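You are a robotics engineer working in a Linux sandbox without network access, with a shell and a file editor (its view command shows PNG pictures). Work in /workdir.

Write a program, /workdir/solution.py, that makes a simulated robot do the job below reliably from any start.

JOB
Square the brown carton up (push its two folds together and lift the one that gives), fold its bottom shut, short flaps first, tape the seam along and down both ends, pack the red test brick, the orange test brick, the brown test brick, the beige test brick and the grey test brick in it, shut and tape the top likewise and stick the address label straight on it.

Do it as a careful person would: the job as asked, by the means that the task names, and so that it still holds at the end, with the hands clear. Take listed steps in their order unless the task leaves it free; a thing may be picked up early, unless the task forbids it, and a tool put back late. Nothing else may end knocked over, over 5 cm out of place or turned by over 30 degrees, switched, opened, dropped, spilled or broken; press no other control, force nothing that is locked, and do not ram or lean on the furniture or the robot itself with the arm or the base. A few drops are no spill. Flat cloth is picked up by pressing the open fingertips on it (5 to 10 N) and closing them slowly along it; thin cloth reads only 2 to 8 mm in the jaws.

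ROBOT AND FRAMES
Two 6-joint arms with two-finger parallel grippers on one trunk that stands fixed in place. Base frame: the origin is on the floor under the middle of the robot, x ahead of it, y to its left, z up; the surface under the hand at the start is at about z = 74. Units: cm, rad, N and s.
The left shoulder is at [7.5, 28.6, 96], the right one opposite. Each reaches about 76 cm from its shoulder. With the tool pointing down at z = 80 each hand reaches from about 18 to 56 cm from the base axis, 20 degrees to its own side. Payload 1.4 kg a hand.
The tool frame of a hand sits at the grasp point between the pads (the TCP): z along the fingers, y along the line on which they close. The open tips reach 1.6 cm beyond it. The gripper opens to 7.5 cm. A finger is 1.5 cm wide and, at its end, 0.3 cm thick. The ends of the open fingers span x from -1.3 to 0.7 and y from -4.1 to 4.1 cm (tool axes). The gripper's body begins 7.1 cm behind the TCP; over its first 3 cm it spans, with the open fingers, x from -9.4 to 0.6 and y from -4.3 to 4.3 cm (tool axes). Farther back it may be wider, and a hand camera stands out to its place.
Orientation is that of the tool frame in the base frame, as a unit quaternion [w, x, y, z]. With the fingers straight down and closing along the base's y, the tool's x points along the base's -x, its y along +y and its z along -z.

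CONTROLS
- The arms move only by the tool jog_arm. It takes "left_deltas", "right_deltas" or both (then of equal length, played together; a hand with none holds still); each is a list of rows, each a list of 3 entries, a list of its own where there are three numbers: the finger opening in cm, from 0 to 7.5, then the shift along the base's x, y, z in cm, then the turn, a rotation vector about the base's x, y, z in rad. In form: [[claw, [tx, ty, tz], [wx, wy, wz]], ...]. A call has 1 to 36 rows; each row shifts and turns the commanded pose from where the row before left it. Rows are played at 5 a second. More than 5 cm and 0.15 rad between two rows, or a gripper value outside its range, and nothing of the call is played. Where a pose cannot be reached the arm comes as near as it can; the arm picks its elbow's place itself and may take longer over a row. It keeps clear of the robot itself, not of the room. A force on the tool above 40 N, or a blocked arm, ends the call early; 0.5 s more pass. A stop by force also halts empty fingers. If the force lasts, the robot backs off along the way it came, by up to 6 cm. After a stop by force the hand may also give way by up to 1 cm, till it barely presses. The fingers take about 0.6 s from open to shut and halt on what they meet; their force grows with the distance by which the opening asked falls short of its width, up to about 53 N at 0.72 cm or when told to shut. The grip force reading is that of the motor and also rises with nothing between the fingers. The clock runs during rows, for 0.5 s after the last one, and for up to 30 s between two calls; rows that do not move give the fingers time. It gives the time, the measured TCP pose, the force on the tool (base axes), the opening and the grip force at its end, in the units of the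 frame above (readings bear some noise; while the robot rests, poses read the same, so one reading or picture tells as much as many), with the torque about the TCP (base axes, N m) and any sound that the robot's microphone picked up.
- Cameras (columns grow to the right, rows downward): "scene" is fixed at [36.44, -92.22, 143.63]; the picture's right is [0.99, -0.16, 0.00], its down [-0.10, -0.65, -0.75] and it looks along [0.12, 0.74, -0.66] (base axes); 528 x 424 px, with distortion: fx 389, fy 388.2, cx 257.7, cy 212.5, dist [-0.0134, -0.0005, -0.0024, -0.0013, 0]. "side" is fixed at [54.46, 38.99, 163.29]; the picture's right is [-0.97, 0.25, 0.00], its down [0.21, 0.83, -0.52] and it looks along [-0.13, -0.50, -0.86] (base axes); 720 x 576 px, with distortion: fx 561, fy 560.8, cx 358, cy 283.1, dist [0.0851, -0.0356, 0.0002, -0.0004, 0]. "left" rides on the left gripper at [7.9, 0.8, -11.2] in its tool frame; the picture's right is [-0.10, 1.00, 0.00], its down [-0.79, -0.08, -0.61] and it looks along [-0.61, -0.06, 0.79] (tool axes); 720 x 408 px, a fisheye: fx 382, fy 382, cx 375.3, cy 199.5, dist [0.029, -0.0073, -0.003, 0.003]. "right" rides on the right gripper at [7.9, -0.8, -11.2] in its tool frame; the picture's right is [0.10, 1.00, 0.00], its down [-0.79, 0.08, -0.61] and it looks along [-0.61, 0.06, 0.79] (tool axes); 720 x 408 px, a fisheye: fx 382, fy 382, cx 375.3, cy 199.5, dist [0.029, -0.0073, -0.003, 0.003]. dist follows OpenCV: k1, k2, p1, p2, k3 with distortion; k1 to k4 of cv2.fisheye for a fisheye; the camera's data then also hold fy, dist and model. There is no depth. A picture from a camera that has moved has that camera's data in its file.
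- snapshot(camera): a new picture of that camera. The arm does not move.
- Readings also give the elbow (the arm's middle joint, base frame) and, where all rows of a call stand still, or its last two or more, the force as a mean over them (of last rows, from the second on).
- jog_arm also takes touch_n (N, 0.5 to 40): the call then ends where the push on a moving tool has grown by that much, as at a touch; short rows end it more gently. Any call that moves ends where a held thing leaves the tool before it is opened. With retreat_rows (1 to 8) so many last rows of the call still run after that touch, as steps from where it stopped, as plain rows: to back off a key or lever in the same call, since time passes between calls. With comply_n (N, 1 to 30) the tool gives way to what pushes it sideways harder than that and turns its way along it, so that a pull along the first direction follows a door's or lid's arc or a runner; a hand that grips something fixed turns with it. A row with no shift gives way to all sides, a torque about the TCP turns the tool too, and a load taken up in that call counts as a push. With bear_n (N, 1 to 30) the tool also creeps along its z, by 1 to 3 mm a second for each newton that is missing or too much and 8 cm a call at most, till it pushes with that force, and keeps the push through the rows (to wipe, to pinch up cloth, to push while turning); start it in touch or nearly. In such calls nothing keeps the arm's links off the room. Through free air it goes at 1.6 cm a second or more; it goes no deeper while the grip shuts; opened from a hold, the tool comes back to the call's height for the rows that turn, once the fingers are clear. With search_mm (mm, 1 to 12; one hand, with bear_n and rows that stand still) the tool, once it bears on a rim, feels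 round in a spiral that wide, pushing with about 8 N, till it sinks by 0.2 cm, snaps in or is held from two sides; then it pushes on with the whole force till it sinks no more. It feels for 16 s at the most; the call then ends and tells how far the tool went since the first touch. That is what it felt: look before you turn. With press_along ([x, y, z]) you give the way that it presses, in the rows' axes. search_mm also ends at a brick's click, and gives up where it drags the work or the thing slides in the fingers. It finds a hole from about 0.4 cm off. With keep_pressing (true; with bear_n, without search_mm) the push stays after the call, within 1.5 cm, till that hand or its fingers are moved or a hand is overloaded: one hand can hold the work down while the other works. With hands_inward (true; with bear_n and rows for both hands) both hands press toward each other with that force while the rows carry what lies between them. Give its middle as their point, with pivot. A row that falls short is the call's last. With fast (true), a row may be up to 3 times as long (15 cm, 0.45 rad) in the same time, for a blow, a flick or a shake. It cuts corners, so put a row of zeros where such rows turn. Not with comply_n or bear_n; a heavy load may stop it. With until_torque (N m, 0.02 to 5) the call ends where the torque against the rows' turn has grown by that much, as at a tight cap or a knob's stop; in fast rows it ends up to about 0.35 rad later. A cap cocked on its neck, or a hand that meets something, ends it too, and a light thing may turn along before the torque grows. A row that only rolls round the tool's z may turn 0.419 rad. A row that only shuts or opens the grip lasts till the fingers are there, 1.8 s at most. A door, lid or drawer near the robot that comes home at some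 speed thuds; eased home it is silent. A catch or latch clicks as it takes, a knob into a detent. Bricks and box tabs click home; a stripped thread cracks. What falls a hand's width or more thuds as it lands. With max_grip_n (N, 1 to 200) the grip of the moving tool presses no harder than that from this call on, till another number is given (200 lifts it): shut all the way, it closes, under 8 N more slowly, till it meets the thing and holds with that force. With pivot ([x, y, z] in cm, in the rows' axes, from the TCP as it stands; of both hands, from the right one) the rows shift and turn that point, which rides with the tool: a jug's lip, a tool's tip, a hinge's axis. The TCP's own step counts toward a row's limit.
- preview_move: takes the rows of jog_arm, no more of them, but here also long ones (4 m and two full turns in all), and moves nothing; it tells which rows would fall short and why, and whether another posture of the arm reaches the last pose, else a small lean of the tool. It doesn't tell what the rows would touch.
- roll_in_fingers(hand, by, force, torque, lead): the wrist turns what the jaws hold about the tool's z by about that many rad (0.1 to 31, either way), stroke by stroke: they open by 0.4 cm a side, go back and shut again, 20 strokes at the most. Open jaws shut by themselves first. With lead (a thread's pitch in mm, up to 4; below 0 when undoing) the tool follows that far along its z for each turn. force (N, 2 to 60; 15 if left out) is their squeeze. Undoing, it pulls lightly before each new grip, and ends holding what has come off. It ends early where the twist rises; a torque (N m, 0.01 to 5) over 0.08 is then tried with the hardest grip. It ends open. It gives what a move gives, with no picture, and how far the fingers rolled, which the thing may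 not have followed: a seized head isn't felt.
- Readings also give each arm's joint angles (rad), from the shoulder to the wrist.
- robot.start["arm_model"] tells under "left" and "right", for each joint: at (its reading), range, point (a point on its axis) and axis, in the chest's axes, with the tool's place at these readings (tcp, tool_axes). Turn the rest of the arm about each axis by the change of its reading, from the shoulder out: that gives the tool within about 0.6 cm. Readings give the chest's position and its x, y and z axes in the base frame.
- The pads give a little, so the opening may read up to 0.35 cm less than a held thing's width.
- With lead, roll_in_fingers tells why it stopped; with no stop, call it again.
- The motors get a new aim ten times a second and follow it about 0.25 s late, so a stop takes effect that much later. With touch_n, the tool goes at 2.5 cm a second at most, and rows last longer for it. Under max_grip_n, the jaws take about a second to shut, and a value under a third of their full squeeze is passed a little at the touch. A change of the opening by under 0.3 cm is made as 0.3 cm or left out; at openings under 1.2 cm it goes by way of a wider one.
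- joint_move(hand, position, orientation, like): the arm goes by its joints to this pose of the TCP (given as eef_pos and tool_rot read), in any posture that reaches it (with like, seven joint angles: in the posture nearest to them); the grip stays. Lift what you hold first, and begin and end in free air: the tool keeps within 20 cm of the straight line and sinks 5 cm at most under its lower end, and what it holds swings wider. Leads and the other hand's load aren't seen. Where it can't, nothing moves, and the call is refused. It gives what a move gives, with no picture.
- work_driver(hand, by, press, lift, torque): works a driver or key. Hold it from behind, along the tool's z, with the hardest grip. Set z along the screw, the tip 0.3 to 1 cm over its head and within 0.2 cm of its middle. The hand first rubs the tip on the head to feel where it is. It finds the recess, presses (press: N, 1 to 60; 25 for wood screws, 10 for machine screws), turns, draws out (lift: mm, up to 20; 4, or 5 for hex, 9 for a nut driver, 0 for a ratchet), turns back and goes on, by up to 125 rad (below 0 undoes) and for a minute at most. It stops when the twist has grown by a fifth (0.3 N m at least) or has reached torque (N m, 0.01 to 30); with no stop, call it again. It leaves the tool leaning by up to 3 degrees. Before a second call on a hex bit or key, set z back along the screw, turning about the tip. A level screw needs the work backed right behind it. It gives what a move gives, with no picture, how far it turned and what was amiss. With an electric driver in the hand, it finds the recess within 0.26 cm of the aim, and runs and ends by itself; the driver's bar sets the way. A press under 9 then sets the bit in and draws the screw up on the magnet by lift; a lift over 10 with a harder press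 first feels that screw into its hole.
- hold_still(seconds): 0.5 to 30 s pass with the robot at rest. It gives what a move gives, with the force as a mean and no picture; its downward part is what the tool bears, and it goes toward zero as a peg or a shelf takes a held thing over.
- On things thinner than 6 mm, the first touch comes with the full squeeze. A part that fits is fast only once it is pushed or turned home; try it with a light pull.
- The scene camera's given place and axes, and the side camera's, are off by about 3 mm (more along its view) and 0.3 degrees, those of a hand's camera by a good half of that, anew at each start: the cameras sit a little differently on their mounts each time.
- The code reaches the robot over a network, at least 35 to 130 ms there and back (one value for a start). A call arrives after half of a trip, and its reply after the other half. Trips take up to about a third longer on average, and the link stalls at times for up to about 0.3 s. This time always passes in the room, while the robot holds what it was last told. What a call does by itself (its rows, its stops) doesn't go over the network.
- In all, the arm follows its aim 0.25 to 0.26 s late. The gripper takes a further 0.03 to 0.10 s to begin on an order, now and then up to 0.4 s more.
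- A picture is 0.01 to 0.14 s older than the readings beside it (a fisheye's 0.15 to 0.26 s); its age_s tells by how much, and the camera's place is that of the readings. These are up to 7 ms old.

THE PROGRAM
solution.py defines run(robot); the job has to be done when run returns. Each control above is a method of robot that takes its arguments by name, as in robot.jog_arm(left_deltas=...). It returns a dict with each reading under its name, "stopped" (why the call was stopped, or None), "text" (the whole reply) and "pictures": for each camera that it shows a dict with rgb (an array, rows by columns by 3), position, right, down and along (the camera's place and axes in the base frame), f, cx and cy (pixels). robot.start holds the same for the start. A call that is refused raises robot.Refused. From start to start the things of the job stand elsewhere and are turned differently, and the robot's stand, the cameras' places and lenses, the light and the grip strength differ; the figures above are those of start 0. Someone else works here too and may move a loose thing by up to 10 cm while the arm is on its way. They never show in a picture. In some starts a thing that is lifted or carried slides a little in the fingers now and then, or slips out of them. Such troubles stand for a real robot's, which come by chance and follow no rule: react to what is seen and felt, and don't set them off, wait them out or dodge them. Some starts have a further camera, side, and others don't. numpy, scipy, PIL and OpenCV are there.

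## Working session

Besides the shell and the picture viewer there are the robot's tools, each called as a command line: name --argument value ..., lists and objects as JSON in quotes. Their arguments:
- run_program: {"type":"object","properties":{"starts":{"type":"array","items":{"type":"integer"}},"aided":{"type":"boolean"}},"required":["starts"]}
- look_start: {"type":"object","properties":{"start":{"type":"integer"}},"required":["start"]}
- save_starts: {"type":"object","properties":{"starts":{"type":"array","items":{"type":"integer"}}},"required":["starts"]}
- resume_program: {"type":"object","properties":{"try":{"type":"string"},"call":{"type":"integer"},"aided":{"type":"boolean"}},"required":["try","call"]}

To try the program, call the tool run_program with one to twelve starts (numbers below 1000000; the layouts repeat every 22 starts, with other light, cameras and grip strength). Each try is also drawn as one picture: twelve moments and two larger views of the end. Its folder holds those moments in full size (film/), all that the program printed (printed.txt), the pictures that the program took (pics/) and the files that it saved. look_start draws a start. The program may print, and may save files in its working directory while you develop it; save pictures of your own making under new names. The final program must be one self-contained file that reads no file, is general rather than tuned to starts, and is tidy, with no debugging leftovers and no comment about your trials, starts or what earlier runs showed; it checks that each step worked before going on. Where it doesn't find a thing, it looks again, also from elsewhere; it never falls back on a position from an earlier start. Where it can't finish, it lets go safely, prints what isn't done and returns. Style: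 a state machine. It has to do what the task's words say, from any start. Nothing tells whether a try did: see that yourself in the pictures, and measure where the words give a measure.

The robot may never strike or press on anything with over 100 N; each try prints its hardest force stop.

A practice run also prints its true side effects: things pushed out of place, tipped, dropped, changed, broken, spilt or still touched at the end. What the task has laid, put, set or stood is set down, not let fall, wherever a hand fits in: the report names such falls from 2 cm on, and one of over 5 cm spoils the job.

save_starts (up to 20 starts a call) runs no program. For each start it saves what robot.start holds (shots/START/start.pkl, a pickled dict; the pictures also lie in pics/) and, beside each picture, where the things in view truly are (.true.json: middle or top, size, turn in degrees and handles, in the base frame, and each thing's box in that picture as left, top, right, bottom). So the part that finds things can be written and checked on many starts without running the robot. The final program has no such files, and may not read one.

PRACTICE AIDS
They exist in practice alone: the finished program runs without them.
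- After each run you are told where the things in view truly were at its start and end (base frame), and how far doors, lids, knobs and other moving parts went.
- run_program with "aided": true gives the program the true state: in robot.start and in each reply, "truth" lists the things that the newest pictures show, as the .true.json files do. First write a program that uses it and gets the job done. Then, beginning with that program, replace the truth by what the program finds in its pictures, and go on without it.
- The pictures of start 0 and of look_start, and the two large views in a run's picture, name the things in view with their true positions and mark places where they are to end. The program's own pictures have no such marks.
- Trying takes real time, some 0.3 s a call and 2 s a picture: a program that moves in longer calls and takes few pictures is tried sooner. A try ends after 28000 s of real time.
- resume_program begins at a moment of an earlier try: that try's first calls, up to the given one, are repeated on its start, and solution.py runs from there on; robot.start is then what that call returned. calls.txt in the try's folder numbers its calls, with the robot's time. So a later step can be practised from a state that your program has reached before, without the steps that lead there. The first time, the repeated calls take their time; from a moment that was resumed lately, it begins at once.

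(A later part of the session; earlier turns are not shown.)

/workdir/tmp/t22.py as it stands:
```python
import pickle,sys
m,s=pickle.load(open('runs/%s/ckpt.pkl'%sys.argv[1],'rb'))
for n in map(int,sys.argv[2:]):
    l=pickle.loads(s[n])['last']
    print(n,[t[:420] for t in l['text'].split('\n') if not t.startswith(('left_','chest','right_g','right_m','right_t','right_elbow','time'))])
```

```bash
cd /workdir; dev/ol 073_start212 200 "== long_flaps" | grep -v "TRUE.*gun fit" | head -60
```

```text
== long_flaps t305 from #133 real 526
   look [(136, 'scene'), (137, 'right'), (138, 'left')] (False,) True 249/262 [ 42.5 -26.2  20.6  88.   -1.3  82.   -2.3  96.8] moved [ 0.1  0.1 -0.2]
   TRUE #140 pinched 0.28 kbf -3; lbf 96; lw 88; rbf 96; carton [34.3, -29.2, 87.7] yaw -69.0 tilt 90
   TRUE #143 follow [ 42.6 -26.3  21.2] tip [-2.5 -3.2  3.9] fbf 57; lbf 94; lw 88; rbf 96; carton [35.0, -29.6, 87.6] yaw -67.0 tilt 90
   TRUE #144 follow [ 42.6 -26.2  21.3] tip [-2.5 -3.4  0.4] ftf 3; lbf 94; lw 89; rbf 96; carton [34.5, -29.8, 87.6] yaw -69.0 tilt 90
   TRUE #145 far 72 kbf 76; lbf 94; lw 90; rbf 96; carton [34.5, -29.8, 87.6] yaw -69.0 tilt 90
== shut_flaps t341 from #149 real 589
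   look [(153, 'scene'), (154, 'left'), (155, 'right')] (False,) True 304/327 [ 41.6 -26.8  20.   88.7  42.   81.7  52.9  90.2] moved [-1.1 -0.6 -1.3]
   TRUE #156 astride [ 0.5 -8.1  0.1] lbf 94; lw 88; rbf 96; carton [32.9, -29.8, 87.6] yaw -71.0 tilt 90
   look [(158, 'scene'), (159, 'left')] (False,) True 181/186 [ 41.4 -26.9  19.9  88.3  87.9  88.7  89.7  90. ] moved [-0.2 -0.1 -0. ]
   TRUE #160 corner [-0.1  0.   0.1] lbf 95; lw 88; rbf 96; carton [32.9, -29.8, 87.6] yaw -71.0 tilt 90
   look [(164, 'scene'), (165, 'left'), (166, 'right')] (False,) True 163/179 [ 41.3 -26.8  19.5  88.5  90.2  88.7  90.8  85.8] moved [-0.1  0.  -0.5]
   TRUE #166 held [-0.6 10.5 -1.9] ftf 3; lbf 97; lw 88; rbf 96; carton [32.9, -29.8, 87.6] yaw -71.0 tilt 90
== tape t376 from #166 real 654
   look [(170, 'right')] gun_shape True 56/63 [ 40.7 -66.2  20.5] moved [-0.2 -0.1  0.2]
#172 t391 jog r p[ 33.8 -72.1  77.1] F[-2.  6.  3.] w2.18 stopped in row 1 (left hand): the held thing left the tool; the commanded pose is now the measured one
   look [(177, 'scene'), (178, 'left'), (179, 'right')] (False,) True 201/208 [ 41.7 -27.7  20.4  88.3  81.8  88.7  82.4  85.3] moved [ 0.4 -0.9  0.9]
   #180 roll [-15.6  -5.8 107. ] -> [ -0.1 -15.6  -6.2] rips 0 true [  0.7 -15.7  -6.5] h 106 axis [-0.01 -0.  ] F [-1.  4. -4.] box [-0.2 -0. ] -0 left [-0.3 10.6 -0.5]
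   #181 roll [-13.6  -5.8 107. ] -> [ -0.3 -13.7  -6.2] rips 0 true [ -0.1 -14.2  -6.5] h 105 axis [-0. -0.] F [-0. -8. -2.] box [-0.1 -0.5] 1 left [-0.1 10.3  0.8]
#182 t413 jog r p[ 50.2 -48.6 106.9] F[ 3. -5. -8.] w2.18 heard: rip
   #182 roll [-13.6  -2.5 107. ] -> [ -0.4 -13.   -3.2] rips 1 true [ -0.3 -14.4  -3.8] h 105 axis [-0.02  0.01] F [ 1. -6. -8.] box [0.  0.1] 1 left [-0.2 10.4  0.7]
#183 t416 jog r p[ 50.1 -48.5 109.8] F[ 2. -3. -8.] w2.18 heard: rip
   #183 roll [-13.6   0.1 107. ] -> [ -0.5 -13.   -0.4] rips 2 true [ -0.4 -14.4  -0.9] h 105 axis [-0.02  0.01] F [ 1. -4. -8.] box [0.  0.1] 1 left [-0.2 10.4  0.7]
   #184 roll [-13.6   0.1 105. ] -> [ -0.3 -13.7  -0.1] rips 2 true [ -0.4 -14.3  -0.5] h 103 axis [ 0. -0.] F [ 1. -4. -4.] box [ 0.1 -0.1] 1 left [-0.3 10.6  1.4]
   #185 roll [-11.1   2.6  86. ] -> [  0.4 -13.2   3.3] rips 2 true [  0.2 -13.6   3. ] h 81 axis [ 0.03 -0.02] F [ 3. -7.  1.] box [ 0.1 -0.1] 1 left [-0.2 10.5  1.5]
   #188 roll [-11.1   1.4  86. ] -> [  0.4 -12.2   1.1] rips 2 true [ -0.6 -12.9   1.1] h 83 axis [0.06 0.  ] F [-2. -1.  1.] box [ 0.4 -0.2] 3 left [-0.2 10.6  1.5]
   #189 roll [-3.   1.4 80. ] -> [ -0.4 -11.    1. ] rips 2 true [ -0.6 -13.    1.2] h 68 axis [ 0.17 -0.02] F [  3. -15.   2.] box [ 0.1 -0. ] 1 left [-0.3 10.6  1.6]
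#190 t437 jog l p[ 40.9 -17.2 105.6] F[ 7. -1.  3.] w5.46 stopped in row 14 (left hand): the held thing left the tool; the commanded pose is now the measured one
   #192 roll [ 9.   1.4 48. ] -> [-5.1 -1.9  2.2] rips 2 true [ 1.8 -8.5  2.6] h 36 axis [-0.45 -0.04] F [-4. -8.  2.] box [-0.5  4.6] -41 left [-0.5  6.6 12.3]
#193 t450 jog l p[ 43.7 -19.1 103.7] F[ 1.  6. 20.] w0.00 heard: snap
   #195 roll [11.2  1.4 42. ] -> [-5.2  0.5  3. ] rips 2 true [-0.6 -5.6  3.5] h 31 axis [-0.52 -0.07] F [-4. -8.  1.] box [-0.3  2.8] -46 left [-0.   7.4 10.3]
   #196 roll [14.4  1.4 40. ] -> [-4.7  3.4  4.9] rips 2 true [-2.7 -3.4  5.4] h 29 axis [-0.51 -0.12] F [-5. -9. -0.] box [-0.   2.8] -46 left [-0.1  7.6 10.2]
   #197 roll [14.2 -0.7 40. ] -> [-4.4  3.4  4.8] rips 2 true [-2.6 -3.4  5.4] h 28 axis [-0.51 -0.14] F [-2. -3. 10.] box [0.1 2.9] -46 left [-0.   7.7 10.2]
   #198 roll [13.6 -0.9 40. ] -> [-5.6  0.3  4.1] rips 2 true [-1.4 -6.2  4.4] h 24 axis [-0.5  -0.13] F [-3. -0.  3.] box [0.4 3. ] -46 left [-0.1  7.8 10. ]
#199 t464 jog r p[ 36.5 -17.6 106. ] F[-1.  0.  0.] w2.18 right hand out of reach, approached as far as the arm can: row 4 (row 4: joint 4 at its end (1 is at the shoulder); short by 0.7 cm and 0.035 
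tape: the carton slid away under the roller
== seek_carton t464 from #199 real 829
#203 t481 jog r p[ 31.8 -64.2 102.9] F[-3.  7. -8.] w2.18 right hand out of reach, approached as far as the arm can: row 23 (row 23: joint 4 at its end (1 is at the shoulder); short by 0.5 cm and 0.05
seek_carton: the right arm did not get through
== seek_carton t481 from #203 real 858
#204 t484 jog r p[ 31.9 -64.5 102.6] F[ 2. -4. -1.] w2.18 right hand out of reach, approached as far as the arm can: row 2 (row 2: joint 4 at its end (1 is at the shoulder); short by 0.6 cm and 0.052 
seek_carton: the right arm did not get through
== seek_carton t484 from #204 real 865
#205 t486 jog r p[ 32.2 -64.7 102.1] F[-0.  1. -3.] w2.18 right hand out of reach, approached as far as the arm can: row 2 (row 2: joint 4 at its end (1 is at the shoulder); short by 0.5 cm and 0.07 r
seek_carton: the right arm did not get through
== seek_carton t486 from #205 real 871
#206 t489 jog r p[ 32.5 -65.1 101.4] F[ -4.  10. -10.] w2.18 right hand out of reach, approached as far as the arm can: row 2 (row 2: joint 4 at its end (1 is at the shoulder); short by 0.5 cm and 0.0
seek_carton: the right arm did not get through
== seek_carton t489 from #206 real 876
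#207 t492 jog r p[ 32.7 -65.5 100.9] F[ -6.  13. -10.] w2.18 right hand out of reach, approached as far as the arm can: row 2 (row 2: joint 4 at its end (1 is at the shoulder); short by 0.5 cm and 0.0
seek_carton: the right arm did not get through
== END seek_carton #207
Gave up at seek_carton. Not done: shutting and taping the bottom, packing the red brick, packing the orange brick, packing the brown brick, packing the beige brick, packing the grey brick, shutting an
```

```bash
cd /workdir; dev/ol 073_start216 180 "== long_flaps" | grep -v "^   look\|TRUE.*gun fit\|heard: rip\(, rip\)*$" | grep -v "roll \[-1[135]" | head -90
```

```text
== long_flaps t292 from #129 real 512
   TRUE #136 pinched 0.28 lbf 95; lw 88; rbf 93; carton [34.6, -28.9, 88.0] yaw -69.0 tilt 91
   TRUE #139 follow [ 42.3 -26.4  20.2] tip [-1.8 -3.4  4.3] fbf 52; lbf 95; lw 88; rbf 93; carton [35.2, -29.4, 87.7] yaw -68.0 tilt 90
   TRUE #140 follow [ 42.4 -26.1  20.3] tip [-2.4 -3.7  0.1] ftf 3; lbf 95; lw 90; rbf 93; carton [34.7, -29.6, 87.6] yaw -69.0 tilt 90
   TRUE #141 far 72 kbf 78; lbf 95; lw 92; rbf 93; carton [34.6, -29.6, 87.6] yaw -69.0 tilt 90
== shut_flaps t327 from #145 real 574
   TRUE #153 astride [ 0.3 -8.2 -0.1] lbf 95; lw 89; rbf 93; carton [33.1, -29.4, 87.6] yaw -70.0 tilt 90
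   TRUE #158 corner [0.2 0.2 0.3] lbf 95; lw 89; rbf 93; carton [33.1, -29.4, 87.6] yaw -70.0 tilt 90
   TRUE #164 held [-0.5 10.6 -1.7] lbf 95; lw 89; rbf 93; carton [33.1, -29.4, 87.6] yaw -70.0 tilt 90
== tape t364 from #164 real 641
   #184 roll [-3.   1.4 80. ] -> [ 0.3 -3.   1.4] rips 7 true [ 0.5 -3.7  1.5] h 80 axis [-0.01 -0.02] F [ 1. -4.  6.] box [0.1 0.8] -1 left [-0.5 10.2 -1.6]
#185 t421 jog l p[ 35.9 -16.5  95.2] F[ 0. -0. -0.] w5.45 stopped in row 9 (left hand): the held thing left the tool; the commanded pose is now the measured one
#187 t428 jog r p[ 39.  -14.5 111.5] F[ 1. -2.  3.] w2.17 right hand out of reach, approached as far as the arm can: row 9 (row 9: the arm would meet the other arm; short by 0.6 cm
   #187 roll [ 9.   1.4 48. ] -> [1.1 4.3 1.4] rips 10 true [1.1 3.4 1.7] h 53 axis [-0.04 -0.02] F [-0. -2.  3.] box [0.1 0.8] -1 left [-0.7 11.1  0.6]
tape: the taping was stopped
== seek_carton t430 from #188 real 774
#191 t439 jog r p[ 30.7 -57.2 105.1] F[-2.  7. -8.] w2.17 heard: snap
== tape t464 from #204 real 826
== shut_flaps t464 from #204 real 826
   TRUE #211 astride [-0.3 -7.7 -0.1] lbf 95; lw 89; rbf 93; carton [33.1, -29.5, 87.6] yaw -70.0 tilt 90
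   TRUE #217 corner [0.1 0.2 0.3] lbf 95; lw 89; rbf 93; carton [33.1, -29.5, 87.6] yaw -70.0 tilt 90
   TRUE #223 held [-0.7 10.6 -1.7] lbf 95; lw 88; rbf 93; carton [33.1, -29.5, 87.6] yaw -70.0 tilt 90
== tape t502 from #223 real 893
   #245 roll [-3.   1.4 80. ] -> [-0.  -3.1  1.2] rips 6 true [ 0.  -3.8  1.5] h 79 axis [-0.01 -0.01] F [ 2. -4.  6.] box [0.2 0.7] -1 left [-0.7 10.3 -1.7]
#246 t560 jog l p[ 35.9 -16.7  94.9] F[-0.  1.  0.] w5.45 stopped in row 9 (left hand): the held thing left the tool; the commanded pose is now the measured one
#248 t567 jog r p[ 38.5 -14.3 111.4] F[ 0. -1.  1.] w2.17 right hand out of reach, approached as far as the arm can: row 9 (row 9: the arm would meet the other arm; short by 0.7 cm
   #248 roll [ 9.   1.4 48. ] -> [0.7 4.4 1.2] rips 9 true [0.5 3.6 1.6] h 53 axis [-0.04 -0.  ] F [-0. -1.  1.] box [0.2 0.7] -1 left [-0.8 11.   0.4]
tape: the taping was stopped
== seek_carton t569 from #249 real 1030
#252 t578 jog r p[ 30.1 -56.4 105.7] F[-2.  5. -6.] w2.17 heard: snap
== tape t604 from #265 real 1087
== shut_flaps t604 from #265 real 1087
   TRUE #272 astride [-0.2 -7.7 -0.1] lbf 95; lw 88; rbf 93; carton [33.1, -29.6, 87.6] yaw -70.0 tilt 90
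   TRUE #278 corner [0.1 0.2 0.3] lbf 95; lw 88; rbf 93; carton [33.1, -29.6, 87.6] yaw -70.0 tilt 90
   TRUE #284 held [-0.6 10.6 -1.7] lbf 95; lw 88; rbf 93; carton [33.1, -29.6, 87.6] yaw -70.0 tilt 90
== tape t642 from #284 real 1150
   #304 roll [-3.   1.4 80. ] -> [ 0.  -2.9  1.2] rips 5 true [ 0.1 -3.5  1.5] h 80 axis [-0.   -0.01] F [ 2. -4.  6.] box [0.2 0.7] -1 left [-0.7 10.3 -1.7]
#305 t698 jog l p[ 35.9 -16.8  95. ] F[-0. -0. -0.] w5.45 stopped in row 9 (left hand): the held thing left the tool; the commanded pose is now the measured one
#307 t705 jog r p[ 38.7 -14.7 111.7] F[-0. -1.  2.] w2.17 right hand out of reach, approached as far as the arm can: row 8 (row 8: the arm would meet the other arm; short by 0.6 cm
   #307 roll [ 9.   1.4 48. ] -> [0.6 4.4 1.2] rips 9 true [0.6 3.8 1.6] h 55 axis [-0.02 -0.01] F [-1. -1.  2.] box [0.2 0.7] -1 left [-0.8 11.   0.5]
tape: the taping was stopped
== seek_carton t707 from #308 real 1282
#311 t718 jog r p[ 31.6 -59.5 102.6] F[-2.  6. -7.] w2.17 heard: snap
== tape t746 from #324 real 1348
== shut_flaps t746 from #324 real 1348
   TRUE #331 astride [-0.2 -7.9 -0.1] lbf 95; lw 88; rbf 93; carton [33.0, -29.7, 87.6] yaw -70.0 tilt 90
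   TRUE #336 corner [0.2 0.2 0.3] lbf 95; lw 88; rbf 93; carton [33.0, -29.7, 87.6] yaw -70.0 tilt 90
   TRUE #342 held [-0.6 10.7 -1.7] lbf 95; lw 88; rbf 93; carton [33.0, -29.7, 87.6] yaw -70.0 tilt 90
== tape t784 from #342 real 1412
   #369 roll [-3.   1.4 80. ] -> [ 0.4 -3.3  1.4] rips 5 true [-0.6 -3.8  1.5] h 79 axis [-0.01 -0.02] F [ 2. -4.  6.] box [0.2 0.4] -1 left [-0.6 10.3 -1.7]
#370 t857 jog l p[ 35.6 -16.6  94.9] F[ 0. -0.  0.] w5.45 stopped in row 9 (left hand): the held thing left the tool; the commanded pose is now the measured one
#372 t864 jog r p[ 37.6 -13.8 111.1] F[-1. -2.  2.] w2.17 right hand out of reach, approached as far as the arm can: row 10 (row 10: the arm would meet the other arm; short by 0.6 
   #372 roll [ 9.   1.4 48. ] -> [1.1 4.7 1.4] rips 8 true [0.1 4.1 1.7] h 51 axis [-0.05 -0.02] F [-2. -1.  2.] box [0.2 0.4] -1 left [-0.9 11.3  0.4]
tape: the taping was stopped
== seek_carton t866 from #373 real 1585
#376 t875 jog r p[ 30.1 -55.9 106.2] F[-3.  6. -6.] w2.17 heard: snap
== tape t902 from #389 real 1639
== shut_flaps t902 from #389 real 1639
   TRUE #396 astride [-0.1 -7.8 -0.1] lbf 95; lw 88; rbf 93; carton [33.1, -29.7, 87.6] yaw -70.0 tilt 90
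   TRUE #400 corner [0.1 0.2 0.3] lbf 95; lw 88; rbf 93; carton [33.1, -29.7, 87.6] yaw -70.0 tilt 90
   TRUE #406 held [-0.6 10.5 -1.6] lbf 95; lw 88; rbf 93; carton [33.1, -29.8, 87.6] yaw -70.0 tilt 90
== tape t937 from #406 real 1700
   #433 roll [-3.   1.4 80. ] -> [ 0.2 -3.1  1.3] rips 4 true [-0.6 -3.7  1.5] h 79 axis [-0.01 -0.02] F [ 2. -4.  7.] box [0.2 0.3] -1 left [-0.5 10.2 -1.7]
#434 t1010 jog l p[ 35.9 -16.9  95.3] F[-0. -0. -0.] w5.45 stopped in row 9 (left hand): the held thing left the tool; the commanded pose is now the measured one
#436 t1017 jog r p[ 37.4 -13.6 111.1] F[-1. -3. -1.] w2.17 right hand out of reach, approached as far as the arm can: row 10 (row 10: the arm would meet the other arm; short by 0.4
   #436 roll [ 9.   1.4 48. ] -> [0.8 5.  1.4] rips 7 true [-0.2  4.5  1.7] h 51 axis [-0.05 -0.01] F [-2. -3. -1.] box [0.2 0.3] -1 left [-0.7 11.   0.8]
#437 t1018 jog r p[ 37.4 -13.6 111.1] F[ 1. -2.  0.] w2.17 right hand out of reach, approached as far as the arm can: row 1 (row 1: the arm would meet the other arm; short by 2.0 c
tape: the taping was stopped
== seek_carton t1018 from #437 real 1869
   TRUE #439 travel right 0.5 via 2 lbf 95; lw 88; rbf 93; carton [33.1, -29.8, 87.6] yaw -70.0 tilt 90; pe gun [37.5, -18.1, 108.3] yaw -66.0 tilt 91
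#440 t1028 jog r p[ 52.  -36.6 108.3] F[-1.  0. -2.] w2.17 heard: snap
#441 t1033 jog r p[ 37.7 -71.   94. ] F[-3.  6. -5.] w2.17 right hand out of reach, approached as far as the arm can: row 21 (row 21: joint 4 at its end (1 is at the shoulder); sho
seek_carton: the right arm did not get through
== END seek_carton #441
Gave up at seek_carton. Not done: shutting and taping the bottom, packing the red brick, packing the orange brick, packing the brown brick, packing the beige brick, packing the gre
```

```bash
cd /workdir; python3 tmp/t22.py 073_start212 171 172 173 174 | cut -c1-900; python3 tmp/t22.py 073_start203 200 201 202 | cut -c1-900
```

```text
171 ['right_eef_pos: [33.7, -72.01, 77.07]', 'right_wrist_force: [1.3, -1.1, 1.1]', 'right_joint angles: [-1.162, 1.087, 0.0, 1.087, 0.958, 1.299, 1.672]', "right joints allow a turn about the tool's z of: [0.349, -1.396]"]
172 ['right_eef_pos: [33.75, -72.06, 77.11]', 'right_wrist_force: [1.1, -2.3, 0.0]', 'right_joint angles: [-1.161, 1.086, 0.0, 1.087, 0.956, 1.299, 1.674]', "right joints allow a turn about the tool's z of: [0.349, -1.222]", 'stopped in row 1 (left hand): the held thing left the tool; the commanded pose is now the measured one']
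173 ['right_eef_pos: [34.06, -72.42, 79.71]', 'right_wrist_force: [0.6, 0.0, -7.5]', 'right_joint angles: [-1.164, 1.061, 0.0, 1.035, 1.03, 1.279, 1.672]', "right joints allow a turn about the tool's z of: [0.349, -0.873]"]
174 ['right_eef_pos: [46.21, -62.39, 98.97]', 'right_wrist_force: [6.9, -12.0, -2.1]', 'right_joint angles: [-0.918, 0.607, 0.0, 1.248, 0.675, 0.902, 0.604]', "right joints allow a turn about the tool's z of: [1.396, -2.793]"]
200 ['right_eef_pos: [43.86, -36.37, 114.91]', 'right_wrist_force: [1.4, -2.9, 5.1]', 'right_joint angles: [-0.407, -0.358, 0.0, 2.021, 0.166, 0.915, -0.3]', "right joints allow a turn about the tool's z of: [2.269, -1.745]", 'heard: rip, rip']
201 ['right_eef_pos: [43.9, -36.41, 115.08]', 'right_wrist_force: [-0.1, -0.9, 0.4]', 'right_joint angles: [-0.408, -0.358, 0.0, 2.021, 0.161, 0.913, -0.3]', "left joints allow a turn about the tool's z of: [3.491, -0.698]", 'stopped in row 8 (left hand): the held thing left the tool; the commanded pose is now the measured one']
202 ['right_eef_pos: [39.92, -25.42, 113.92]', 'right_wrist_force: [3.2, -1.3, 2.2]', 'right_joint angles: [0.173, -0.641, 0.0, 2.272, 0.099, 1.536, -0.452]', "right joints allow a turn about the tool's z of: [2.443, -1.571]", 'heard: rip, rip']
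```

```bash
cd /workdir; cat src/a_base.py
```

```text
import itertools
import math
import re
from collections import Counter
from contextlib import suppress
from functools import lru_cache, partial

import cv2
import numpy as np
from scipy.optimize import least_squares
from scipy.spatial.transform import Rotation

X, Y, Z = np.eye(3)
HANDS = ("left", "right")
OPEN = 7.5
TABLE = 74.0
TIP = np.array([0, 0, 1.6])


def vec(*v):
    return np.array(v, float)


def unit(v):
    v = np.asarray(v, float)
    return v / np.linalg.norm(v)


def from_rotvec(v):
    return cv2.Rodrigues(np.array(v, float))[0]


def rotvec(R):
    return Rotation.from_matrix(R).as_rotvec()


def turn(axis, degrees):
    """Rotation matrix about an axis."""
    return from_rotvec(unit(axis) * math.radians(degrees))


def frame(z, x_hint):
    """Tool axes with the fingers along z and the camera's side towards x_hint."""
    z = unit(z)
    x = unit(np.asarray(x_hint, float) - z * np.dot(x_hint, z))
    return np.column_stack([x, np.cross(z, x), z])


def wrap(degrees, period=360.0):
    return (degrees + period / 2) % period - period / 2


class Pose:
    """A place and axes; a * b chains two poses, a(points) maps points."""

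    def __init__(self, p=(0, 0, 0), R=None):
        self.p = np.array(p, float)
        self.R = np.eye(3) if R is None else np.array(R, float)

    def __mul__(self, other):
        return Pose(self.p + self.R @ other.p, self.R @ other.R)

    def __call__(self, points):
        return np.asarray(points, float) @ self.R.T + self.p

    def inv(self):
        return Pose(-self.R.T @ self.p, self.R.T)

    def shifted(self, d):
        return Pose(self.p + np.asarray(d, float), self.R)

    def turned(self, R, about=None):
        about = self.p if about is None else np.asarray(about, float)
        return Pose(about + R @ (self.p - about), R @ self.R)

    def towards(self, other, t):
        return Pose(self.p + t * (other.p - self.p), from_rotvec(t * rotvec(other.R @ self.R.T)) @ self.R)

    def gap(self, other):
        """Distance in cm and angle in degrees to another pose."""
        return np.linalg.norm(other.p - self.p), math.degrees(np.linalg.norm(rotvec(other.R @ self.R.T)))


class Arm:
    """The six joints of one arm in closed form; the left arm mirrors the right."""

    LIMITS = np.array([[-148, 173], [-88, 118], [14, 175], [-88, 88], [2, 178], [-118, 118]], float)
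    RESERVE = np.array([[3, -3], [3, -3], [12, -3], [3, -3], [3, -3], [3, -3]], float)
    SPRINGS = np.radians([8000, 8000, 8000, 1000, 1000, 1000])  # N cm per degree
    UPPER, FORE, FORE_TILT, WRIST, HAND, OFFSET = 26.4, 25.22, 13.76, 7.4, 16.63, 4.4

    def __init__(self, hand, error=np.zeros(9)):
        self.sign = 1 if hand == "right" else -1
        self.calibrate(error)

    def calibrate(self, error):
        """error holds the degrees by which each joint stands beyond its reading, then the tool's shift in mid reach."""
        self.offsets = np.array(error[:6], float)
        self.limits = self.LIMITS + self.offsets[:, None]
        self.base = vec(6, -30 * self.sign, 96)
        middle = Pose((38, -18 * self.sign, 85), frame(-Z, -X))
        self.base = self.base + middle.p + error[6:9] - self.chain(self.solve(middle)[0] + self.offsets)[0].p

    def solve(self, pose):
        """Joint angles in degrees for a pose, and the reach left over in cm."""
        x, _, z = pose.R.T
        wrist = pose.p - self.OFFSET * x - self.HAND * z - self.base
        out = unit(vec(wrist[0], wrist[1], 0))
        pitch = math.atan2(-z[2], z @ out)
        yaw = math.asin(np.clip(z @ np.cross(Z, out), -1, 1))
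        under = -math.sin(pitch) * out - math.cos(pitch) * Z
        roll = math.atan2(np.cross(under, x) @ z, under @ x)
        r, h = wrist @ out - 2 - self.WRIST * math.cos(pitch), wrist[2] + self.WRIST * math.sin(pitch)
        span = math.hypot(r, h)
        bend = math.acos(np.clip((span ** 2 - self.UPPER ** 2 - self.FORE ** 2) / (2 * self.UPPER * self.FORE), -1, 1))
        lean = math.atan2(r, h) - math.atan2(self.FORE * math.sin(bend), self.UPPER + self.FORE * math.cos(bend))
        swing, lean, bend, pitch, yaw, roll = np.degrees([math.atan2(out[1], out[0]), lean, bend, pitch, yaw, roll])
        elbow = bend + self.FORE_TILT
        q = vec(self.sign * swing, lean, elbow, wrap(pitch - lean - elbow + 90), 90 - self.sign * yaw, self.sign * roll)
        return q, self.UPPER + self.FORE - span

    def chain(self, q):
        """The tool's pose at these joint angles, with each joint's axis and a point on it."""
        s = self.sign
        R, at = turn(Z, s * q[0]), self.base
        axes, points = [s * Z], [at]
        links = [(2 * X, Y, q[1]), (self.UPPER * Z, Y, q[2] - 90),
                 (self.FORE * (turn(Y, -self.FORE_TILT) @ X), Y, q[3]),
                 (self.WRIST * X, -s * Z, q[4] - 90), (0 * X, s * X, q[5])]
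        for link, axis, angle in links:
            at = at + R @ link
            axes.append(R @ axis)
            points.append(at)
            R = R @ turn(axis, angle)
        tool = Pose(at, R) * Pose((self.HAND, 0, -self.OFFSET), frame(X, -Z))
        return tool, np.array(axes), np.array(points)

    def lean(self, pose, force, at=None):
        """The command under which the soft arm rests at a pose while it exerts a force at a point."""
        q, _ = self.solve(pose)
        tool, axes, points = self.chain(q)
        at = pose(TIP) if at is None else at
        bent = self.chain(q + np.cross(axes, at - points) @ force / self.SPRINGS)[0]
        return bent * tool.inv() * pose

    def nearest(self, pose):
        """The pose itself if it is within reach, else one that keeps its fingertips and gives up some of its turn."""
        low, high = (self.limits + self.RESERVE).T
        q, spare = self.solve(pose)
        if spare > 0 and (low <= q).all() and (q <= high).all():
            return pose

        def miss(angles):
            tool = self.chain(angles)[0]
            return np.r_[tool(TIP) - pose(TIP), 4 * rotvec(tool.R @ pose.R.T)]

        return self.chain(least_squares(miss, np.clip(q, low + 0.1, high - 0.1), bounds=(low, high), max_nfev=25).x)[0]

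    def swing(self, start, end):
        """The poses, one a row, on the way from one pose to another with every joint turning evenly."""
        a, b = (self.solve(self.nearest(pose))[0] for pose in (start, end))
        count = max(1, math.ceil(np.abs(b - a).max() / 6))
        return [self.chain(a + (i + 1) / count * (b - a))[0] for i in range(count)]

    def margin(self, *poses):
        """Degrees to the nearest joint limit over these poses; a cm of spare reach counts as ten."""
        worst = np.inf
        for pose in poses:
            q, spare = self.solve(pose)
            worst = min(worst, (q - self.limits[:, 0]).min(), (self.limits[:, 1] - q).min(), 10 * spare)
        return worst


ARMS = {hand: Arm(hand) for hand in HANDS}  # as they truly are, once calibrated
NOMINAL = {hand: Arm(hand) for hand in HANDS}  # as the robot takes them to be


def tip(R, point):
    """The tool pose with these axes whose fingertips are at a point."""
    return Pose(np.asarray(point, float) - R @ TIP, R)


def heading(azimuth, dip, camera=-Z):
    """Tool axes with the fingers pointing along an azimuth and so many degrees below the horizon."""
    return frame(turn(Z, azimuth) @ turn(Y, dip) @ X, camera)


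def plumb(ahead, left):
    """Tool axes with the camera to the left and the fingers pointing down, swung ahead and left by so many degrees."""
    return turn(Y, -ahead) @ turn(X, left) @ frame(-Z, Y)


def level(point, yaw):
    return Pose(point, turn(Z, yaw))


def yaw_of(pose):
    return math.degrees(math.atan2(pose.R[1, 0], pose.R[0, 0]))


def nudge(step):
    """A small pose from a shift in cm and a rotation vector in degrees."""
    return Pose(step[:3], from_rotvec(np.radians(step[3:6])))
```

```bash
cd /workdir; cat dev/vis.py | head -120; ls runs/073_start203 runs/073_start203/pics | head -20; grep -n "def inspect" -A22 src/g_square.py; grep -n "VIEW_CARTON =" -A3 src/*.py
```

```text
exec(open('/workdir/dev/layouts.py').read()); exec(open('/workdir/dev/dry.py').read().split('\n',1)[1])
import time
class FakeRig:
    def __init__(s,q,w): s.q,s.w=q,w
    def joints(s,h): return np.array(s.q[h],float)
    def width(s,h): return s.w[h]
    def pose(s,h): return ARMS[h].chain(s.joints(h)+ARMS[h].offsets)[0]
class FakeRobot:
    start={'pictures':{'scene':0,'side':0,'left':0,'right':0}}
def picture(path):
    d=json.load(open(path[:-4]+'.json')); d['rgb']=cv2.imread(path)[...,::-1].copy(); return d
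def start_eyes(s):
    st=pickle.load(open(f'/workdir/shots/{s}/start.pkl','rb')); rig=FakeRig({h:np.degrees(np.delete(st[h+'_joint angles'],2)) for h in HANDS},{h:7.5 for h in HANDS})
    for a in ARMS.values(): a.calibrate(np.zeros(9))
    e=Eyes(FakeRobot,rig); return e,{n:e.develop(n,st['pictures'][n]) for n in st['pictures']}
def overlay(shot,things,zoom=1,box=None,mask=True):
    im=shot.picture['rgb'][...,::-1].copy()
    if mask: im[shot.free<.5]=im[shot.free<.5]//2+np.uint8([60,0,60])
    x0,y0=0,0
    if box: x0,y0,x1,y1=box; im=im[y0:y1,x0:x1]
    im=cv2.resize(im,None,fx=zoom,fy=zoom,interpolation=cv2.INTER_CUBIC)
    allp=[t.parts() if hasattr(t,'parts') else t for t in things if t is not None]
    for i,parts in enumerate(allp):
        f=shot.edges(parts,[p for k,v in enumerate(allp) if k!=i for p in v],.3)
        if f is None: continue
        owner,local,n,off,w=f; P=np.array([parts[o][0](l) for o,l in zip(owner,local)]); u=shot.project(P)
        for a,o,ww,sc in zip(u,off,w,shot.scale(P)):
            good=ww>.3 and abs(o)<2.2*math.hypot(.6,.1*sc)
            cv2.circle(im,(int((a[0]-x0+.5)*zoom),int((a[1]-y0+.5)*zoom)),1,(0,255,0) if good else (0,0,255),-1)
    return im
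def sheet(ims,cols,path='/workdir/tmp/s.png'):
    h=max(i.shape[0] for i in ims); w=max(i.shape[1] for i in ims); ims=[cv2.copyMakeBorder(i,0,h-i.shape[0],0,w-i.shape[1],0) for i in ims]
    while len(ims)%cols: ims.append(np.zeros_like(ims[0]))
    cv2.imwrite(path,np.vstack([np.hstack(ims[i:i+cols]) for i in range(0,len(ims),cols)]))
def true_gun_numbers(t): return vec(*(vec(*t['handles'][0][:2])+turn(Z,t['yaw'])[:2,:2]@(12.95,2.6)),t['yaw'])
def true_flat(s):
    m,u=flat(s); c=m+8.5*u; return vec(c[0],c[1],math.degrees(math.atan2(u[1],u[0]))-90)
def true_things(s,e,shots):
    """Things at their true places; brick colours from the pictures."""
    tr=things(s); out=[Thing(flat_shape,true_flat(s))]
    for t in tr['bricks']:
        c=max(BRICK_COLOURS,key=lambda c:sum(sh.agreement(sh.probes(brick_shape(c,(*t['centre'][:2],t['yaw']))[:1],.8),np.zeros((1,3)))[0] for sh in shots))
        out.append(Thing(partial(brick_shape,c),(*t['centre'][:2],t['yaw'])))
    return out
def load_survey(s,run=52):
    data=pickle.load(open(glob.glob(f'/workdir/runs/{run:03d}_start{s}/survey.pkl')[0],'rb'))
    for a in ARMS.values(): a.calibrate(np.zeros(9))
    rig=FakeRig(None,None); rig.calibrate=lambda h,e: ARMS[h].calibrate(e)
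    e=Eyes(FakeRobot,rig); shots=[]; truth={}
    for name,p,q,w,t in data:
        p['rgb']=cv2.imdecode(p['png'],1); rig.q,rig.w=q,w; shots.append(e.develop(name,p))
        for x in (t['things'] if isinstance(t,dict) else t or []): truth[(x['name'],tuple(x.get('centre',())))]=x
    return e,shots,list(truth.values())
def true_survey(s):
    e,shots,tr=load_survey(s); e.errors,wb=pickle.load(open(f'/workdir/tmp/tcal{s}.pkl','rb'))
    for h in HANDS: ARMS[h].calibrate(e.errors[h][6:])
    for x,w in zip(shots,wb): x.wobble=w.copy(); x.pose=x.place(e.errors[x.name],x.wobble); x.mask_arms()
    return e,shots,tr
def layout(s):
    t=things(s); l=t['address label']; f=true_flat(s)
    bricks=[Block(level((*b['centre'],),b['yaw']),BRICK) for b in t['bricks']]
    feeder=Block(level((*l['centre'][:2],77.75),l['yaw']+90)*Pose((2.6,0,0)),(11.8,12,7.5))
    return level((*f[:2],TABLE),f[2]),bricks,feeder

def dry_job(s,**k):
    j,r=dry(**k); t=things(s); l=t['address label']
    j.carton=Thing(flat_shape,true_flat(s)); j.gun=Thing(gun_shape,pickle.load(open('/workdir/tmp/guns.pkl','rb'))[s]); j.gun_home=j.gun.numbers.copy(); j.label=Thing(label_shape,(*l['centre'][:2],l['yaw']+90))
    j.bricks={c:Thing(partial(brick_shape,c),(*b['centre'][:2],b['yaw'])) for c,b in zip(BRICK_COLOURS,t['bricks'])}
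    j.work_place=j.find_work_place(); j.look=lambda *a,**k: True; j.holds_gun=lambda: True; r.job=j; return j,r
_P=None
def fake_shot(hand,poses,w=7.5):
    global _P
    if _P is None: _P=pickle.load(open('/workdir/shots/4/start.pkl','rb'))['pictures']
    rig=FakeRig({h:NOMINAL[h].solve(poses[h])[0] for h in HANDS},{h:w for h in HANDS}); p=dict(_P[hand])
    if hand in HANDS:
        s=1 if hand=='left' else -1; C=poses[hand]*Pose((7.9,.8*s,-11.2),np.column_stack([(-.1*s,1,0),(-.79,-.08*s,-.61),(-.61,-.06*s,.79)]))
        p.update(position=C.p,right=C.R[:,0],down=C.R[:,1],along=C.R[:,2])
    x=Shot(hand,p,rig); x.pose=x.given; x.mask_arms(); return x
def visible(shot,parts):
    P=np.vstack([a(b.points) for a,b in parts]); return (shot.sample(shot.free,shot.project(P)[None])>.9).mean()

def dry_standing(s,upright,dy=0):
    j,r=dry_job(s,**VIEW_CARTON); j.upright=upright; j.gun.numbers=vec(*PARKING[1]); r.width=lambda h:1
    j.carton=Thing(partial(standing_shape,upright),(*(j.work_place+(0,dy,0)),90,*SPREAD),(8,15,15,15,15))
    if upright: j.bricks={}
    return j,r
def names():
    n=len(finger_balls(0)); return ['fin']*n+['body']*12+['neck']*2+['stalk']*6+['cam']+['wr0','wr1','wr2','pitch']+['fore']*6+['upper']*7
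def closest(L,R,wl=0,wr=0):
    a,b=arm_balls('left',L,wl),arm_balls('right',R,wr); d=np.linalg.norm(a[:,None,:3]-b[None,:,:3],axis=2)-a[:,None,3]-b[None,:,3]; i,k=np.unravel_index(d.argmin(),d.shape); N=names(); return '%.1f %s-%s'%(d.min(),N[i],N[k])

_H=open('/workdir/dev/harness.py').read(); _C=open('/workdir/dev/common.py').read(); exec(_C[_C.index('def freeze'):_C.index('def make_job')])
_CK={}
def state_at(run,n):
    if run not in _CK: _CK[run]=pickle.load(open(f'/workdir/runs/{run}/ckpt.pkl','rb'))[1]
    return pickle.loads(_CK[run][n])
def restore(run,n):
    st=state_at(run,n); j=Job.__new__(Job); j.__dict__.update(thaw(st['extra']['job']))
    for h in HANDS: ARMS[h].calibrate(st['extra']['arms'][h])
    rig=Rig.__new__(Rig); rig.last=st['last']; rig.claw=st['claw']; rig.aim={h:Pose(*st['aim'][h]) for h in HANDS}; j.rig=rig
    e=Eyes.__new__(Eyes); e.rig=rig; e.fixed,e.errors,e.tints=st['extra']['eyes']; j.eyes=e; j.note=lambda *a,**k: print('   note',a[0]); return j
def pic_path(run,n):
    snaps=[int(l.split()[0]) for l in open(f'/workdir/runs/{run}/calls.txt') if 'snapshot' in l]
    pics=sorted(glob.glob(f'/workdir/runs/{run}/pics/*.png'),key=lambda p:int(p.split('/')[-1].split('_')[0]))
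    return pics[snaps.index(n)-len(snaps)]
def shots_at(run,*ns):
    j=restore(run,ns[0]); out=[]
    for n in ns:
        p=pic_path(run,n); out.append(j.eyes.develop(p.split('_')[-1][:-4],picture(p)))
    return j,out

def spring_force(run,n,hand,at=None):
    """force at the fingertips from the joints' deflection, in the carton's frame"""
    j=restore(run,n); st=state_at(run,n); arm=NOMINAL[hand]; q=j.rig.joints(hand); cmd=arm.solve(Pose(*st['sent'][hand]))[0]-Rig.SAG
    tool,axes,pts=arm.chain(q); p=tool(TIP) if at is None else (tool*j.gun_grip.inv()).p; J=np.cross(axes,p-pts); dq=cmd-q
    w=1/(Rig.FRICTION*Arm.SPRINGS); F=np.linalg.lstsq(J*w[:,None],dq*Arm.SPRINGS*w,rcond=None)[0]
    return j.box.R.T@F, dq, Pose(*st['sent'][hand]).gap(j.rig.reading(hand)), j.box.R.T@j.rig.force(hand), j.box.inv()(j.rig.pose(hand)(TIP))
runs/073_start203:
calls.txt
ckpt.pkl
film
film.png
log.txt
pics
printed.txt
solution.py

runs/073_start203/pics:
000_left.json
000_left.png
000_right.json
000_right.png
000_scene.json
000_scene.png
000_side.json
000_side.png
003_scene.json
210:    def inspect(self):
211-        """Finds the standing carton's place and its flaps' angles. Gives the pictures."""
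212-        for hand in reversed(HANDS):
213-            self.travel(hand, VIEW_CARTON[hand], OPEN)
214-        self.rig.wait(0.5)
215-        shots = self.eyes.shoot(*self.eyes.errors)
216-        if not self.eyes.refind(self.carton, shots, 100):
217-            raise Setback("the carton does not stand at the work place", "seek_carton")
218-        self.note("inspected")
219-        return shots
src/g_square.py:4:VIEW_CARTON = {"left": Pose((37, 4, 105), heading(-75, 42)), "right": Pose((30, -50, 103), heading(30, 46))}
src/g_square.py-5-FOLD_LIMIT = 135
src/g_square.py-6-
src/g_square.py-7-
```

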